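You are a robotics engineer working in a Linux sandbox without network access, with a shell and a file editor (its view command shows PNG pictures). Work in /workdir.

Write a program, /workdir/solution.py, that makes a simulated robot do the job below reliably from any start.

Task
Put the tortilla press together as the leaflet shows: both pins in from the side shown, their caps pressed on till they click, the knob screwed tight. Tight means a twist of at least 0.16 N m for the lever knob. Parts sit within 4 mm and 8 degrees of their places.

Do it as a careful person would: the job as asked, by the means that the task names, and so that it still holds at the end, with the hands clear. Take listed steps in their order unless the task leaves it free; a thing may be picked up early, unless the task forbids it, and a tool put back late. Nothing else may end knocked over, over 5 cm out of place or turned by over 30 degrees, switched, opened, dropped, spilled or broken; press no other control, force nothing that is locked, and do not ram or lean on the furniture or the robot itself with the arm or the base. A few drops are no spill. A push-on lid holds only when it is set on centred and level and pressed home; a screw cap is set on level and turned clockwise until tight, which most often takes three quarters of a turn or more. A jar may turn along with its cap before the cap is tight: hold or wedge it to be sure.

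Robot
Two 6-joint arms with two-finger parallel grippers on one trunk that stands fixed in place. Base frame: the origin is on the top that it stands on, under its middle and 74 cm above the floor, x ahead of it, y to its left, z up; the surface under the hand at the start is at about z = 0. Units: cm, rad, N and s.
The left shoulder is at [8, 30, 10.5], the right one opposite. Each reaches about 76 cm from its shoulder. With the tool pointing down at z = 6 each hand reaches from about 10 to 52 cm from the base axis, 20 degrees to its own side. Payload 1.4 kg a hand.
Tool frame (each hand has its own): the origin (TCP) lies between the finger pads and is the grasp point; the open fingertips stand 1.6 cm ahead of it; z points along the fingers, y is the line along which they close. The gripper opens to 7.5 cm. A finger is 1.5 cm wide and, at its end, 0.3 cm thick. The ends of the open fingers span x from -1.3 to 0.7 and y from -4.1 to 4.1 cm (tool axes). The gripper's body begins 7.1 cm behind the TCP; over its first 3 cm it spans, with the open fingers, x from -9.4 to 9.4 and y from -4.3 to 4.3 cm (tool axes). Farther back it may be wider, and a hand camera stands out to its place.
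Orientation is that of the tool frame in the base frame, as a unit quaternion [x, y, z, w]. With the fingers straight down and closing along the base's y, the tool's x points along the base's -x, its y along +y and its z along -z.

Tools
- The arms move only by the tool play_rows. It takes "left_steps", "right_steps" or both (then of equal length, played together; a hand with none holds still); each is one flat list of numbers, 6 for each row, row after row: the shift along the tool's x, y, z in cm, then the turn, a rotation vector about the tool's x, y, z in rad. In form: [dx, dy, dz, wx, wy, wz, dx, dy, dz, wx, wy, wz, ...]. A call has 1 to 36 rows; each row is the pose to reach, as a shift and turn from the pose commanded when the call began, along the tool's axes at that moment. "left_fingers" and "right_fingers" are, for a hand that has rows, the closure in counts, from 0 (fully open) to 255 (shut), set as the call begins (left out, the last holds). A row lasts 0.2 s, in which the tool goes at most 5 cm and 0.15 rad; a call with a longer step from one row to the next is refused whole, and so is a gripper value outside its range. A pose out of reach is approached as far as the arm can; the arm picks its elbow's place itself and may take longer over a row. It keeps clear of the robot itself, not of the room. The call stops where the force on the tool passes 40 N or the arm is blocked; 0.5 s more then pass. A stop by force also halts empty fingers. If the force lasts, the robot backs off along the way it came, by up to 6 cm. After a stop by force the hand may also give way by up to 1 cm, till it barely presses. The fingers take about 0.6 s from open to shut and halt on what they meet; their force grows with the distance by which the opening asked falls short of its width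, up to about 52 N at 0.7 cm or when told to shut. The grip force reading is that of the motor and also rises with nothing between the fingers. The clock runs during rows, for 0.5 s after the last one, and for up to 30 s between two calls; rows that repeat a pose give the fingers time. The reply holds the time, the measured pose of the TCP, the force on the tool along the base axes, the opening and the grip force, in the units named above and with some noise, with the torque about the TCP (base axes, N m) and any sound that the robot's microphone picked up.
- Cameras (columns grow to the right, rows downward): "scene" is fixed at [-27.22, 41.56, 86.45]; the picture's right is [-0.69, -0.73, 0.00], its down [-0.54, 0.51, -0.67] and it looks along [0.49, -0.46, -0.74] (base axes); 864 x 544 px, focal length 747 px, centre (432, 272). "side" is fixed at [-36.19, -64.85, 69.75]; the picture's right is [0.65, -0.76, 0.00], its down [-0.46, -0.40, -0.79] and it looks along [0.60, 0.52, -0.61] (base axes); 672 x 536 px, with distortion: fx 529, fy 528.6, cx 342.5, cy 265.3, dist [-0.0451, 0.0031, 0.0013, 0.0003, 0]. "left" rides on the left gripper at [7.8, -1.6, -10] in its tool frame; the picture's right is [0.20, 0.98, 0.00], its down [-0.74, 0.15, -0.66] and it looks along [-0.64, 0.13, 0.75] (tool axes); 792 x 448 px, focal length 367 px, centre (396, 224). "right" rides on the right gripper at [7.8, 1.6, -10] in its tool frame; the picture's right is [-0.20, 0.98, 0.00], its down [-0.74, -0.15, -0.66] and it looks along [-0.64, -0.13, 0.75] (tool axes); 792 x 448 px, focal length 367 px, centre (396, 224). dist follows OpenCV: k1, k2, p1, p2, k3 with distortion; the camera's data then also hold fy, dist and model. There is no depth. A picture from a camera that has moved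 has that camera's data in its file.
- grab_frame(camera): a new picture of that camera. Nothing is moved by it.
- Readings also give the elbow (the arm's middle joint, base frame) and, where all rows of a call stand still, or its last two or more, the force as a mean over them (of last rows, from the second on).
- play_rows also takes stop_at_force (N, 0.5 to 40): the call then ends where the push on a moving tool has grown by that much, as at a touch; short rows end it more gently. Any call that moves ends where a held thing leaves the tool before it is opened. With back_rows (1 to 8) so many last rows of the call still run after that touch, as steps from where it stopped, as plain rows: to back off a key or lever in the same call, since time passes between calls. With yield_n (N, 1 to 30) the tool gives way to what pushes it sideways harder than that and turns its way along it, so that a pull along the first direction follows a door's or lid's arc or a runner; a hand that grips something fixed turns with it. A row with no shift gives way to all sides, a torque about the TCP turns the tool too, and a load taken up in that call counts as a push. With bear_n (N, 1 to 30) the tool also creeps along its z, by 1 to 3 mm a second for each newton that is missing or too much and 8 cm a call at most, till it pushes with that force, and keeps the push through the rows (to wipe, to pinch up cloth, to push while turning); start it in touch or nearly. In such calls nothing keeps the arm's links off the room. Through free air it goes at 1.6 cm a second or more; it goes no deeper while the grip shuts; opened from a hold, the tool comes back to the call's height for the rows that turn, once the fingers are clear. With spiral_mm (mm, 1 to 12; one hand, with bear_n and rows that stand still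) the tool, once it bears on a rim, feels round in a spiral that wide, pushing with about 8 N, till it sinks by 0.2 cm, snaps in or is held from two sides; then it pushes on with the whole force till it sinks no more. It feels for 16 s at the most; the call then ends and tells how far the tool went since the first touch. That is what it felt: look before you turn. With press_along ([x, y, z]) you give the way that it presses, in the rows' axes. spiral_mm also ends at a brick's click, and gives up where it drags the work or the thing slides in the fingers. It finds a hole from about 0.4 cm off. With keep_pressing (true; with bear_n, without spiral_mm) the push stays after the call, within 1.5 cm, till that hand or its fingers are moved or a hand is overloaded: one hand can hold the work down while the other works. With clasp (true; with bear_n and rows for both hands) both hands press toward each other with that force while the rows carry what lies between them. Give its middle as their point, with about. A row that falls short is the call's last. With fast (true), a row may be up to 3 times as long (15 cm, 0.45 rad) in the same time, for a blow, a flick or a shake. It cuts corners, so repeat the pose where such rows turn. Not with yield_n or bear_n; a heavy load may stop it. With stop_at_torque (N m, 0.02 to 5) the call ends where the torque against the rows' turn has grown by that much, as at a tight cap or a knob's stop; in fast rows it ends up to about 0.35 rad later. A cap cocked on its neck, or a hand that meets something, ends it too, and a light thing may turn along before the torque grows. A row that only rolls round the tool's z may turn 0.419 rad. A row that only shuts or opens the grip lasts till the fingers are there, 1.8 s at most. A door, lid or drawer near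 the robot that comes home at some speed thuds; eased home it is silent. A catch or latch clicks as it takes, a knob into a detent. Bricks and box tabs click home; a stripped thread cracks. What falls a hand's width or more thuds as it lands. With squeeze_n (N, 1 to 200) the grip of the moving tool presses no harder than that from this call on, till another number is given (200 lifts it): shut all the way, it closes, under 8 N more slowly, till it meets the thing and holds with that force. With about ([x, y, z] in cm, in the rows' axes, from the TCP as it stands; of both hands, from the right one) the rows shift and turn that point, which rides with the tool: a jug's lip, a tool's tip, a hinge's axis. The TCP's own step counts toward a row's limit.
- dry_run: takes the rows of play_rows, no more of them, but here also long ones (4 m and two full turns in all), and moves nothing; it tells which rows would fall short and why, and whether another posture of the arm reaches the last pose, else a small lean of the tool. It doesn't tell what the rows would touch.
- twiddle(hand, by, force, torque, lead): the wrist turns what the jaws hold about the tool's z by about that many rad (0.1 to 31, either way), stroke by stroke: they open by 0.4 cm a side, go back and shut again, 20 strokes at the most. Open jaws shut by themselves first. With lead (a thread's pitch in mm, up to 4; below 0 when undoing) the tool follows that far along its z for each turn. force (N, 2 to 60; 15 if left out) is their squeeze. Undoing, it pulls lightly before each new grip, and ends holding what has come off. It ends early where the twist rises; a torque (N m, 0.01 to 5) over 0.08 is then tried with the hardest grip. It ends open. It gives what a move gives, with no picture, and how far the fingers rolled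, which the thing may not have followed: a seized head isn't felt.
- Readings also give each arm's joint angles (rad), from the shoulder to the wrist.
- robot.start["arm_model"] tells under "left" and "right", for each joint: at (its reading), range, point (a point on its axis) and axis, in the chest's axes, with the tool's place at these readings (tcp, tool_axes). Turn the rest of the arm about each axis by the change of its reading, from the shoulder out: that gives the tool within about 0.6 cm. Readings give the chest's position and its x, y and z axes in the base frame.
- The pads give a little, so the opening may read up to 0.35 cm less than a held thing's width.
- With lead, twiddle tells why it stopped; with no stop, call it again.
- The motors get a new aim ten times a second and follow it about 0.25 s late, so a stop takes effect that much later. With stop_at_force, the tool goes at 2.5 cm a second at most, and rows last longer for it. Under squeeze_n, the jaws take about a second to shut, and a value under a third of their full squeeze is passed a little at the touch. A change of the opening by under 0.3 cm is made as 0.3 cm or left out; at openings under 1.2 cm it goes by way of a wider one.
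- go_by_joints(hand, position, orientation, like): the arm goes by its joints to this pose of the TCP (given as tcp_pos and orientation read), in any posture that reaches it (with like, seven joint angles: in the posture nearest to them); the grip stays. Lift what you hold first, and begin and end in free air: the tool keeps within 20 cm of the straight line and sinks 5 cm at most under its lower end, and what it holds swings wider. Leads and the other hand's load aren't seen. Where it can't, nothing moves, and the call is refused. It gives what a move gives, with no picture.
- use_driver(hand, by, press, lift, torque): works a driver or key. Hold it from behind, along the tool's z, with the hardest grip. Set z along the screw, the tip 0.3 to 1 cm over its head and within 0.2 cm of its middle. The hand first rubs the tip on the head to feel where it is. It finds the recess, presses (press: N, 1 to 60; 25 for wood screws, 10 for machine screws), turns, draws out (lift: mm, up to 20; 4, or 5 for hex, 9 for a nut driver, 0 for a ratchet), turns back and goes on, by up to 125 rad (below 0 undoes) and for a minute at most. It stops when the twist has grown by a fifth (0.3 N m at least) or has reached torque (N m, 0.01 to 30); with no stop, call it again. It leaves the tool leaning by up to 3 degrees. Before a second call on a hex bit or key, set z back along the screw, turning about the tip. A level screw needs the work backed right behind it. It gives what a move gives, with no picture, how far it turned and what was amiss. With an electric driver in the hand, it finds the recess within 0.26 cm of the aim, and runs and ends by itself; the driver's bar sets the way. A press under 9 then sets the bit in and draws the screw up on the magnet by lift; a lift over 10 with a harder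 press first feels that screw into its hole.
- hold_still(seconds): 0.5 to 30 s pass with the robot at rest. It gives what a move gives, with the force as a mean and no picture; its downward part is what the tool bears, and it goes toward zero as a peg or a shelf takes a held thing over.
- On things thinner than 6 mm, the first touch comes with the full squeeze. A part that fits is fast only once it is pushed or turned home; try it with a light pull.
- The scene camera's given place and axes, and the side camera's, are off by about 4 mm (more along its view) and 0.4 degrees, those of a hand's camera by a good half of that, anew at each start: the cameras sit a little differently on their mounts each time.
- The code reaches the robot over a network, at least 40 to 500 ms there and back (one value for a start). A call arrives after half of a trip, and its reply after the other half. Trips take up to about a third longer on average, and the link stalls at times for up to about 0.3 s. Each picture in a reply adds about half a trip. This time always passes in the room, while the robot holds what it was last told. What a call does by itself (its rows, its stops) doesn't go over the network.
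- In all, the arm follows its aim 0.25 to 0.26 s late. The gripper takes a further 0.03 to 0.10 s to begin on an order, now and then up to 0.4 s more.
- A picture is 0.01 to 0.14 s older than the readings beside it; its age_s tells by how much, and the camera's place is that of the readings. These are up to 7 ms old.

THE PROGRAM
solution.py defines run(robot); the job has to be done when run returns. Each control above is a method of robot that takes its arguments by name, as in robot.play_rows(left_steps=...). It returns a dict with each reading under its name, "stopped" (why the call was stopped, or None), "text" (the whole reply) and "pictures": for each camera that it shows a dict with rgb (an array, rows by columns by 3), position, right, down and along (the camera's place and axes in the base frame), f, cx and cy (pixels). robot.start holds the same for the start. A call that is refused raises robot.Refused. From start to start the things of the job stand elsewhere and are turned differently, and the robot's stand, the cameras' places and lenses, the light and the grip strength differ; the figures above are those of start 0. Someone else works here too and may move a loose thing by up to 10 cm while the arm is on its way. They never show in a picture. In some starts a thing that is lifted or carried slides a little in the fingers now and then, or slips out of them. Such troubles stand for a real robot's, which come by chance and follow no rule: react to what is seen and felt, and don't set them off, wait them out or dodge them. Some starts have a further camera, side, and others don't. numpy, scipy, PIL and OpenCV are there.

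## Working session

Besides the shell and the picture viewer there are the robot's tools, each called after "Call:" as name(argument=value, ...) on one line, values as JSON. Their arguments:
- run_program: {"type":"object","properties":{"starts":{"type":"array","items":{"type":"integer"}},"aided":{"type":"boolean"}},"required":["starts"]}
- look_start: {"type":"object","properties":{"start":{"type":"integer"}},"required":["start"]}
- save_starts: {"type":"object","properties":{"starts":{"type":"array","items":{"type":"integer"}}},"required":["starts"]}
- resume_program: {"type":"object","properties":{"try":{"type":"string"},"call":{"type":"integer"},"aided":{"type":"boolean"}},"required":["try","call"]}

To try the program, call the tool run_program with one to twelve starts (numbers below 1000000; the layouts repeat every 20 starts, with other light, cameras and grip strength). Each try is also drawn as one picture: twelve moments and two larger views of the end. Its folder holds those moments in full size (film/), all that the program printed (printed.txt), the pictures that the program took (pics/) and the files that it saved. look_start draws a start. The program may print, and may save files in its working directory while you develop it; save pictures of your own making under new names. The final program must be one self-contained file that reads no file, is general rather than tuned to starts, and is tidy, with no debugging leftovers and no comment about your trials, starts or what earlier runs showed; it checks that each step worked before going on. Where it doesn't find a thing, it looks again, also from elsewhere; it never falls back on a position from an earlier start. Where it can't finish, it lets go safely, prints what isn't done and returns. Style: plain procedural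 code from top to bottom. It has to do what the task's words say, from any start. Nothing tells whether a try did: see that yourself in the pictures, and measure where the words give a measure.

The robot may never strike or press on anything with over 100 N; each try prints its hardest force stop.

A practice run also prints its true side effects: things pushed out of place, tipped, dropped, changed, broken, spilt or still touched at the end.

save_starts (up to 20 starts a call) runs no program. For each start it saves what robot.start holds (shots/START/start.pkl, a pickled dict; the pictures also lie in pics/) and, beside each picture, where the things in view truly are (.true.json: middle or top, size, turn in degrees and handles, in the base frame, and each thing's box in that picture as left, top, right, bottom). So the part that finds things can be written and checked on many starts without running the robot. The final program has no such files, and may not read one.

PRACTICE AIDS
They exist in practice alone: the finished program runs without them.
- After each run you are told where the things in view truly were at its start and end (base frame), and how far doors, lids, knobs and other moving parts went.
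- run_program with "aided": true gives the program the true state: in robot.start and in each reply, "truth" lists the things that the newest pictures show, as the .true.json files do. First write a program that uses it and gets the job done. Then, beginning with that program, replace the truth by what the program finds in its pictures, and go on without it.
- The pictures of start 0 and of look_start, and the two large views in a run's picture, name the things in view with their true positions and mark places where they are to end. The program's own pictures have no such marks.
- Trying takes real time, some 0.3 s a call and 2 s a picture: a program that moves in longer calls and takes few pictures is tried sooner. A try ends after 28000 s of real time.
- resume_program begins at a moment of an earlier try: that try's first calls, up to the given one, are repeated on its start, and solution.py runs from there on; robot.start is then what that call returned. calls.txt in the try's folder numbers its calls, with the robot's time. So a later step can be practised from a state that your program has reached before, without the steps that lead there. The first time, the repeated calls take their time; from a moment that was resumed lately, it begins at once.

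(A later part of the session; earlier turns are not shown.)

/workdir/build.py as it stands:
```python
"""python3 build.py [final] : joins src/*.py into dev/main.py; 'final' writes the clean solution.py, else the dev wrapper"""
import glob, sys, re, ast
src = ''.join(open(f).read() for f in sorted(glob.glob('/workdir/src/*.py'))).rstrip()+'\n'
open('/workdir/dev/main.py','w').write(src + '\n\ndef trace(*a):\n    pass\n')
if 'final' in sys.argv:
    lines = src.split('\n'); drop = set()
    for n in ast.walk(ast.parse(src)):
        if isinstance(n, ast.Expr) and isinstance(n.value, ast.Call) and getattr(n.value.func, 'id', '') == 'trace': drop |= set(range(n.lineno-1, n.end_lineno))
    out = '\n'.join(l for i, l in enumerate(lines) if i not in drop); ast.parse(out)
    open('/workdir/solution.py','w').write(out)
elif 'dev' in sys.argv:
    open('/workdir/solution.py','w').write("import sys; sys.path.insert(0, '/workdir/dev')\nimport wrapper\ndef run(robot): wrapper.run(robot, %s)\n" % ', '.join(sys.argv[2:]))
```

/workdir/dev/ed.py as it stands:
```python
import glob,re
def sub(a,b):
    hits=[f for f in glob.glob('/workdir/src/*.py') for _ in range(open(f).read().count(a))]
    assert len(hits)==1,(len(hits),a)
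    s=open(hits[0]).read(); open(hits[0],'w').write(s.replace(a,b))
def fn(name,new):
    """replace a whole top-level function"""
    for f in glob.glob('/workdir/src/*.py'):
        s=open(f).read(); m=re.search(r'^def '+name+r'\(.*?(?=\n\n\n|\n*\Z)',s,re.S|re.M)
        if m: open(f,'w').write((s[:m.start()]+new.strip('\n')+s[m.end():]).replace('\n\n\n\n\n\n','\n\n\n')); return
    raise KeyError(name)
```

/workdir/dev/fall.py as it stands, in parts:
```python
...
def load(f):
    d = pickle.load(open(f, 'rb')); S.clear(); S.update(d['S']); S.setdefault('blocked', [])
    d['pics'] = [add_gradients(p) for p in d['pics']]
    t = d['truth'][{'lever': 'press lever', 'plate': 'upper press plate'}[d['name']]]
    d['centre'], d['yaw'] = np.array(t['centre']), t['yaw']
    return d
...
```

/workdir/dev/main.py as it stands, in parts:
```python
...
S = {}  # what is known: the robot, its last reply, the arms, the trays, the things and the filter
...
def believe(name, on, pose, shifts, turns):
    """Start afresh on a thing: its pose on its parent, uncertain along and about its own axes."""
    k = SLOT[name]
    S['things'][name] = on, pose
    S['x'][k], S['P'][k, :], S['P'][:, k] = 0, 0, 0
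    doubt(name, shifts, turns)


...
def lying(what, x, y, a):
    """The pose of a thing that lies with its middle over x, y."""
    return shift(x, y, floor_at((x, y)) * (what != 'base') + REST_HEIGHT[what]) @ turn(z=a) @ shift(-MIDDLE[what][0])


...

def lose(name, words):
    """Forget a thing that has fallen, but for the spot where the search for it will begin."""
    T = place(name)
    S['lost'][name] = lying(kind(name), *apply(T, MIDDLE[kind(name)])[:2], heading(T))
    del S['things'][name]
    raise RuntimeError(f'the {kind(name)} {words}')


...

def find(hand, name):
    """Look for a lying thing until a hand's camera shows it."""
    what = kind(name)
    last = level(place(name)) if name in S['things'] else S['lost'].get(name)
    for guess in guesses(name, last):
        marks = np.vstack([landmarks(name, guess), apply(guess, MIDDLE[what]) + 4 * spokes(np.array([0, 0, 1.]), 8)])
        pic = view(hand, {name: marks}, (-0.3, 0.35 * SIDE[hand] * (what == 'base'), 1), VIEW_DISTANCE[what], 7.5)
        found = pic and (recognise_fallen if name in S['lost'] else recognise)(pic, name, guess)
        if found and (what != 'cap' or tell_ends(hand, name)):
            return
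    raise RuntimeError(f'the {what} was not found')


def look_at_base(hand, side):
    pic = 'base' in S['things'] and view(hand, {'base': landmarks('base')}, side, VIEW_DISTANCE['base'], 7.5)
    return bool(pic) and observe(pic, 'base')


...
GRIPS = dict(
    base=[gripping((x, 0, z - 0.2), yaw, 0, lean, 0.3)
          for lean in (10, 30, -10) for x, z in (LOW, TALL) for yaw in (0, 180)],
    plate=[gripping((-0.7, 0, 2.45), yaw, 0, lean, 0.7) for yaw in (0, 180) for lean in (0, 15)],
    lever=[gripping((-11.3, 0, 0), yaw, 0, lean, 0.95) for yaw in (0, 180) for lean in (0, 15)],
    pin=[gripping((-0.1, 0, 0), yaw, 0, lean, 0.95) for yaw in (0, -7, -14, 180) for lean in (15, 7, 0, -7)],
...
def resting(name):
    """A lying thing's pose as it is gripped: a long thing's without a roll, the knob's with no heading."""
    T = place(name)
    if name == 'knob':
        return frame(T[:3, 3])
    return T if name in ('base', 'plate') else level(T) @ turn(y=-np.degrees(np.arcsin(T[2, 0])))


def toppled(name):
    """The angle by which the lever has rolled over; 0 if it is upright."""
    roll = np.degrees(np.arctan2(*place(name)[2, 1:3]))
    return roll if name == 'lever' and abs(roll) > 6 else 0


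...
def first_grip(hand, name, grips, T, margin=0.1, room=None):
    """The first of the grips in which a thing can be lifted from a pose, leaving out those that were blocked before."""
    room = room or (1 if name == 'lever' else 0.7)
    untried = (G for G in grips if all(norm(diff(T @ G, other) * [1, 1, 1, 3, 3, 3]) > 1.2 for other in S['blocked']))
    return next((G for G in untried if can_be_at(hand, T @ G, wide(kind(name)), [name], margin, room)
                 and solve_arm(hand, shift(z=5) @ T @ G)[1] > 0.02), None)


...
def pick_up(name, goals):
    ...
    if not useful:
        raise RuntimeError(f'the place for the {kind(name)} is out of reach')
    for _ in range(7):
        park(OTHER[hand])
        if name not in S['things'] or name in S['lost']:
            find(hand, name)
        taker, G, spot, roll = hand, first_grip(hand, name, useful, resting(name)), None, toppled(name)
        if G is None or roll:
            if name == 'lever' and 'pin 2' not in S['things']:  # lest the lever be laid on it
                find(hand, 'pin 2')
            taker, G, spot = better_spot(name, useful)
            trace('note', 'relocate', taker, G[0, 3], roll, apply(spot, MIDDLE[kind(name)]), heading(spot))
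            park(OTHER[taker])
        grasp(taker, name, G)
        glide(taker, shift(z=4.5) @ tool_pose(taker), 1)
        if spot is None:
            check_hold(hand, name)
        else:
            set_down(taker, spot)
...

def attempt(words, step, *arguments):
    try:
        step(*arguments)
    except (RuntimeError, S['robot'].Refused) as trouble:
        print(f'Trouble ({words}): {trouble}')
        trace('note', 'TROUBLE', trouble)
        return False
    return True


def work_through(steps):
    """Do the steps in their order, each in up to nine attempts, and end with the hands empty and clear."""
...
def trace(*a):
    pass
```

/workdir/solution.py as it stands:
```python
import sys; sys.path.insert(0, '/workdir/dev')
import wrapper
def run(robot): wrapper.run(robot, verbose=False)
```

```bash
cd /workdir/dev; cat > p3.py <<'E'
from ed import *
sub('''            if name == 'lever' and 'pin 2' not in S['things']:  # lest the lever be laid on it
                find(hand, 'pin 2')
''', '')
sub('''            find(hand, name)
        taker, G, spot, roll''', '''            find(hand, name)
        if name in S['lost'] or toppled(name) or first_grip(hand, name, useful, resting(name)) is None:
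            find_neighbour(hand, name)
        taker, G, spot, roll''')
sub('''def look_at_base(hand, side):''', '''def find_neighbour(hand, name):
    """Look for the second pin or cap, lest a thing be laid on it or gripped along with it."""
    neighbour = {'pin 1': 'pin 2', 'lever': 'pin 2', 'cap 1': 'cap 2'}.get(name)
    if neighbour and neighbour not in S['things']:
        attempt('look round', find, hand, neighbour)


def look_at_base(hand, side):''')
a = '''def attempt(words, step, *arguments):
    try:
        step(*arguments)
    except (RuntimeError, S['robot'].Refused) as trouble:
        print(f'Trouble ({words}): {trouble}')
        trace('note', 'TROUBLE', trouble)
        return False
    return True


'''
sub(a, '')
sub('def lose(name, words):', a + 'def lose(name, words):')
E
python3 p3.py; cd ..; python3 build.py; ls runs/028_start417/ck*; python3 build.py dev "resume='028_start417/ck_088.pkl', stop='fit the first cap'"
```

```text
runs/028_start417/ck_001.pkl
runs/028_start417/ck_030.pkl
runs/028_start417/ck_047.pkl
runs/028_start417/ck_088.pkl
runs/028_start417/ck_320.pkl
runs/028_start417/ck_382.pkl
runs/028_start417/ck_446.pkl
runs/028_start417/ck_496.pkl
runs/028_start417/ck_555.pkl
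runs/028_start417/ck_695.pkl
runs/028_start417/ck_723.pkl
```

Call:
resume_program(try="028_start417", call=88, aided=true)

```text
start 417: the program ran to its end; ended at 309 s after 52 calls; force stops 0; side effects: none; picture: runs/029_start417/film.png
truly, at the start (base frame, cm): press base middle [25.0, 4.7, 3.9], turned -111.0 degrees; upper press plate middle [39.9, 36.4, 2.0], turned -90.0 degrees; press lever middle [35.7, -17.5, 1.9], turned -90.0 degrees; hinge pin middle [40.7, -29.0, 1.3], turned -102.0 degrees; hinge pin middle [46.7, -29.0, 1.3], turned -102.0 degrees; lever knob middle [27.2, -29.5, 2.3], turned -90.0 degrees; pin cap middle [23.9, 33.2, 1.3], turned 172.0 degrees; pin cap middle [23.9, 26.7, 1.3], turned 172.0 degrees; blue plate tray middle [35.9, 34.4, 0.8], turned -90.0 degrees; blue lever tray middle [36.2, -24.5, 0.8], turned -90.0 degrees; yellow t-shirt middle [34.8, -53.0, 3.9], its own corners (two of the hem, then the upper outer ends) [[34.1, -57.9, 0.6], [35.8, -53.4, 0.5], [42.9, -47.7, 0.5], [24.2, -54.7, 0.5]], the middle of its top edge [33.8, -48.8, 1.1], 18% lying open; blue washing basket middle [34.2, -53.0, 3.5], turned -90.0 degrees; green dish towel middle [58.8, -53.4, 2.2], its own corners [[67.5, -46.9, 0.5], [50.7, -44.2, 0.5], [50.3, -58.8, 0.5], [67.5, -61.2, 0.5]], 25% lying open; grey linen basket middle [58.9, -53.0, 2.3], turned -90.0 degrees; press leaflet middle [63.8, 5.0, 13.3], turned -90.0 degrees; pink washing basket middle [34.2, 63.0, 3.5], turned -90.0 degrees
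truly, at the end (base frame, cm): press base middle [27.5, 0.4, 3.9], turned -91.0 degrees; upper press plate middle [26.0, 0.5, 4.0], turned -91.0 degrees; press lever middle [35.7, -17.5, 1.9], turned -90.0 degrees; hinge pin middle [40.7, -29.0, 1.3], turned -102.0 degrees; hinge pin middle [17.2, -0.7, 3.4], turned -47.0 degrees; lever knob middle [35.4, -32.2, 2.3], turned -98.0 degrees; pin cap middle [23.9, 33.2, 1.3], turned 172.0 degrees; pin cap middle [23.9, 26.7, 1.3], turned 172.0 degrees; blue plate tray middle [35.9, 34.4, 0.8], turned -90.0 degrees; blue lever tray middle [36.2, -24.5, 0.8], turned -90.0 degrees; press leaflet middle [63.8, 5.0, 13.3], turned -90.0 degrees
```

```bash
cd /workdir; grep -vE " play .*head pan|KEEP|fingers (left|right)" runs/029_start417/log.txt | cut -c1-140 | head -8;  python3 - <<'E'
import pickle
d=pickle.load(open('/workdir/runs/028_start417/ck_088.pkl','rb'))
import sys; sys.path.insert(0,'/workdir/dev')
import main as M
M.S.update(d['S']); M.believe('pin 1','table',M.lying('pin',40.3,-29.6,80),(1.2,1.2,.06),(.3,2,7))
pickle.dump(dict(d, S=dict(M.S)), open('/workdir/runs/028_start417/ck_088b.pkl','wb'))
E
python3 build.py dev "resume='028_start417/ck_088b.pkl', stop='fit the first cap'"
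```

```text
89 200s REL plate [-1.60 -0.03 0.10] 0 lever [8.51 -17.75 -2.00] 1 knob [8.47 -32.46 -1.60] -7 base [27.5, 0.4, 3.9] -1.00
89 200s STAGE fit the first pin wall 1 cpu 1
95 210s  obs p3 r pin 1 0.49/0.52/0.48/0.21/0.52 new  sur 3 d 0.43 1.7 r 23 err[-0.75 -0.66 -0.07]
98 216s  obs p4 r pin 1 0.65/0.66   sur 3 d 0.15 1.7 r 20 err[-0.84 -0.59 -0.06]
100 218s  obs p5 r pin 1 0.65/0.65   sur 1 d 0.06 0.3 r 18 err[-0.83 -0.62 -0.06]
104 226s  grasp right pin 1 [-0.03 0.09 0.12] [-0.12 0.01 -0.00] gap 1.65 60.30
106 228s  obs p6 r pin 1 0.68/0.69   sur 1 d 0.10 0.7 r 16 err[-0.81 -0.81 0.06]
109 235s  obs p7 r base 0.66/0.66   sur 4 d 0.20 0.2 r 30 err[-0.56 -0.03 0.04] yaw -0.8
```

Call:
resume_program(try="028_start417", call=88, aided=true)

```text
start 417: the program ran to its end; ended at 296 s after 44 calls; force stops 0; side effects: none; picture: runs/030_start417/film.png
truly, at the start (base frame, cm): press base middle [25.0, 4.7, 3.9], turned -111.0 degrees; upper press plate middle [39.9, 36.4, 2.0], turned -90.0 degrees; press lever middle [35.7, -17.5, 1.9], turned -90.0 degrees; hinge pin middle [40.7, -29.0, 1.3], turned -102.0 degrees; hinge pin middle [46.7, -29.0, 1.3], turned -102.0 degrees; lever knob middle [27.2, -29.5, 2.3], turned -90.0 degrees; pin cap middle [23.9, 33.2, 1.3], turned 172.0 degrees; pin cap middle [23.9, 26.7, 1.3], turned 172.0 degrees; blue plate tray middle [35.9, 34.4, 0.8], turned -90.0 degrees; blue lever tray middle [36.2, -24.5, 0.8], turned -90.0 degrees; yellow t-shirt middle [34.8, -53.0, 3.9], its own corners (two of the hem, then the upper outer ends) [[34.1, -57.9, 0.6], [35.8, -53.4, 0.5], [42.9, -47.7, 0.5], [24.2, -54.7, 0.5]], the middle of its top edge [33.8, -48.8, 1.1], 18% lying open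; blue washing basket middle [34.2, -53.0, 3.5], turned -90.0 degrees; green dish towel middle [58.8, -53.4, 2.2], its own corners [[67.5, -46.9, 0.5], [50.7, -44.2, 0.5], [50.3, -58.8, 0.5], [67.5, -61.2, 0.5]], 25% lying open; grey linen basket middle [58.9, -53.0, 2.3], turned -90.0 degrees; press leaflet middle [63.8, 5.0, 13.3], turned -90.0 degrees; pink washing basket middle [34.2, 63.0, 3.5], turned -90.0 degrees
truly, at the end (base frame, cm): press base middle [27.5, 0.4, 3.9], turned -91.0 degrees; upper press plate middle [25.9, 0.4, 4.0], turned -91.0 degrees; press lever middle [35.7, -17.5, 1.9], turned -90.0 degrees; hinge pin middle [17.2, -0.9, 3.4], turned -95.0 degrees; hinge pin middle [46.7, -29.0, 1.3], turned -102.0 degrees; lever knob middle [35.4, -32.2, 2.3], turned -98.0 degrees; pin cap middle [23.9, 33.2, 1.3], turned 172.0 degrees; pin cap middle [23.9, 26.7, 1.3], turned 172.0 degrees; blue plate tray middle [35.9, 34.4, 0.8], turned -90.0 degrees; blue lever tray middle [36.2, -24.5, 0.8], turned -90.0 degrees; press leaflet middle [63.8, 5.0, 13.3], turned -90.0 degrees
```

```bash
cd /workdir; grep -vE " play .*head pan|KEEP|fingers (left|right)" runs/030_start417/log.txt | cut -c1-140 | head -8;  python3 - <<'E'
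import pickle
d=pickle.load(open('/workdir/runs/028_start417/ck_088.pkl','rb'))
import sys; sys.path.insert(0,'/workdir/dev')
import main as M
M.S.update(d['S']); M.believe('pin 1','table',M.lying('pin',39.6,-29.7,89),(1.2,1.2,.06),(.3,2,7))
print(M.first_grip('right','pin 1',M.GRIPS['pin'][:12],M.resting('pin 1')))
pickle.dump(dict(d, S=dict(M.S)), open('/workdir/runs/028_start417/ck_088b.pkl','wb'))
E
```

```text
89 200s REL plate [-1.60 -0.03 0.10] 0 lever [8.51 -17.75 -2.00] 1 knob [8.47 -32.46 -1.60] -7 base [27.5, 0.4, 3.9] -1.00
89 200s STAGE fit the first pin wall 1 cpu 1
93 208s  obs p1 r pin 1 0.59/0.58   sur 3 d 0.40 9.0 r 19 err[-0.84 -0.60 -0.05]
95 210s  obs p2 r pin 1 0.67/0.66   sur 3 d 0.14 0.3 r 17 err[-0.84 -0.51 -0.05]
100 222s  grasp right pin 1 [-0.03 0.06 0.16] [0.04 0.14 -0.01] gap 1.62 59.40
102 224s  obs p3 r pin 1 0.74/0.74   sur 2 d 0.12 0.8 r 16 err[-0.88 -0.53 0.06]
104 229s  obs p4 r base 0.64/0.64   sur 2 d 0.11 0.3 r 29 err[-0.59 -0.01 0.04] yaw -0.8
106 232s  obs p5 r base 0.57/0.59   sur 6 d 0.15 0.3 r 26 err[-0.54 -0.00 0.04] yaw -0.8
None
```

Call:
resume_program(try="028_start417", call=88, aided=true)

```text
start 417: the program ran to its end; ended at 350 s after 71 calls; force stops 0; side effects: none; picture: runs/031_start417/film.png
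truly, at the start (base frame, cm): press base middle [25.0, 4.7, 3.9], turned -111.0 degrees; upper press plate middle [39.9, 36.4, 2.0], turned -90.0 degrees; press lever middle [35.7, -17.5, 1.9], turned -90.0 degrees; hinge pin middle [40.7, -29.0, 1.3], turned -102.0 degrees; hinge pin middle [46.7, -29.0, 1.3], turned -102.0 degrees; lever knob middle [27.2, -29.5, 2.3], turned -90.0 degrees; pin cap middle [23.9, 33.2, 1.3], turned 172.0 degrees; pin cap middle [23.9, 26.7, 1.3], turned 172.0 degrees; blue plate tray middle [35.9, 34.4, 0.8], turned -90.0 degrees; blue lever tray middle [36.2, -24.5, 0.8], turned -90.0 degrees; yellow t-shirt middle [34.8, -53.0, 3.9], its own corners (two of the hem, then the upper outer ends) [[34.1, -57.9, 0.6], [35.8, -53.4, 0.5], [42.9, -47.7, 0.5], [24.2, -54.7, 0.5]], the middle of its top edge [33.8, -48.8, 1.1], 18% lying open; blue washing basket middle [34.2, -53.0, 3.5], turned -90.0 degrees; green dish towel middle [58.8, -53.4, 2.2], its own corners [[67.5, -46.9, 0.5], [50.7, -44.2, 0.5], [50.3, -58.8, 0.5], [67.5, -61.2, 0.5]], 25% lying open; grey linen basket middle [58.9, -53.0, 2.3], turned -90.0 degrees; press leaflet middle [63.8, 5.0, 13.3], turned -90.0 degrees; pink washing basket middle [34.2, 63.0, 3.5], turned -90.0 degrees
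truly, at the end (base frame, cm): press base middle [27.5, 0.4, 3.9], turned -91.0 degrees; upper press plate middle [26.0, 0.4, 4.0], turned -91.0 degrees; press lever middle [35.7, -17.5, 1.9], turned -90.0 degrees; hinge pin middle [17.2, -0.7, 3.4], turned -96.0 degrees; hinge pin middle [46.7, -28.9, 1.3], turned -102.0 degrees; lever knob middle [35.4, -32.2, 2.3], turned -98.0 degrees; pin cap middle [23.9, 33.2, 1.3], turned 172.0 degrees; pin cap middle [23.9, 26.7, 1.3], turned 172.0 degrees; blue lever tray middle [36.2, -24.5, 0.8], turned -90.0 degrees; blue plate tray middle [35.9, 34.4, 0.8], turned -90.0 degrees; press leaflet middle [63.8, 5.0, 13.3], turned -90.0 degrees
```

```bash
cd /workdir; grep -vE " play .*head pan|KEEP|fingers (left|right)| base " runs/031_start417/log.txt | cut -c1-140 | head -30
```

```text
89 200s STAGE fit the first pin wall 1 cpu 1
95 211s  obs p3 r pin 2 0.49/0.49/0.25/0.49 new  sur 2 d 1.40 1.2 r 20 err[-0.85 -0.49 -0.04]
95 211s relocate right -0.22 0 [41.60 -25.70 1.27] -75.00
98 219s  obs p4 r pin 1 0.66/0.66   sur 0 d 0.26 1.2 r 20 err[-0.86 -0.41 -0.04]
100 222s  obs p5 r pin 1 0.67/0.66   sur 0 d 0.08 0.2 r 18 err[-0.88 -0.43 -0.03]
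104 230s  grasp right pin 1 [0.01 0.03 0.06] [-0.07 -0.04 -0.16] gap 1.62 60.30
115 248s  obs p6 r pin 1 0.64/0.64   sur 1 d 0.37 0.6 r 19 err[-1.03 -0.35 -0.03]
117 251s  obs p7 r pin 1 0.64/0.64   sur 2 d 0.11 0.2 r 18 err[-1.05 -0.29 -0.02]
121 259s  grasp right pin 1 [-0.09 0.02 0.04] [0.24 0.01 -0.08] gap 1.62 60.50
123 261s  obs p8 r pin 1 0.62/0.68   sur 1 d 0.13 2.6 r 17 err[-1.08 -0.14 -0.03]
133 284s  obs p11 l pin 1 0.59/0.59   sur 12 d 0.69 2.7 r 26 err[-0.44 0.07 0.14]
137 299s  obs p12 l pin 1 0.61/0.61   sur 1 d 0.15 0.3 r 28 err[-0.51 -0.01 0.01]
143 319s feel [0.00 0.00] [-0.04 0.74 -0.09]
146 324s push 0 [-0.09 2.02 -0.13] [0.15 -0.03 0.11]
148 329s push 0 [0.05 3.16 -0.14] [-0.33 -0.18 -0.33]
150 334s push 0 [-0.04 4.34 -0.08] [-0.58 0.01 -0.23]
152 339s push 0 [0.01 5.38 -0.06] [-0.51 -0.27 -0.12]
158 348s  obs p18 r pin 1 0.48/0.50   sur 0 d 0.06 0.1 r 17 err[-0.52 -0.16 0.04]
159 350s STAGE fit the first cap wall 235 cpu 17
```

```bash
cd /workdir; python3 build.py final; python3 dev/lint.py; cp solution.py tmp/solution_v11.py; cp -r src tmp/src_v11; grep -nE "trace|pickle|open\(|import |truth|/workdir" solution.py; head -14 solution.py
```

```text
unused top ['run']
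undefined in attempt {'trouble'}
2310 lines; longest 127 over 130: 0
['    loose = np.degrees(np.sqrt(np.trace(cov[3:, 3:]))) > 3']
7:import itertools
9:import cv2
10:import numpy as np
11:from numpy.linalg import inv, norm
12:from scipy.spatial import ConvexHull
13:from scipy.spatial.transform import Rotation
701:    loose = np.degrees(np.sqrt(np.trace(cov[3:, 3:]))) > 3
"""Put the tortilla press together in the leaflet's order: plate, pin, cap, lever, pin, cap, knob.

Every part has a solid model whose edges are fitted to the hand cameras' pictures. One Kalman filter
turns these fits into the parts' places and the errors of the arms' readings. While one hand fits a
part, the other one watches. Lengths are in cm, angles in degrees unless they are joint angles.
"""
import itertools

import cv2
import numpy as np
from numpy.linalg import inv, norm
from scipy.spatial import ConvexHull
from scipy.spatial.transform import Rotation
```

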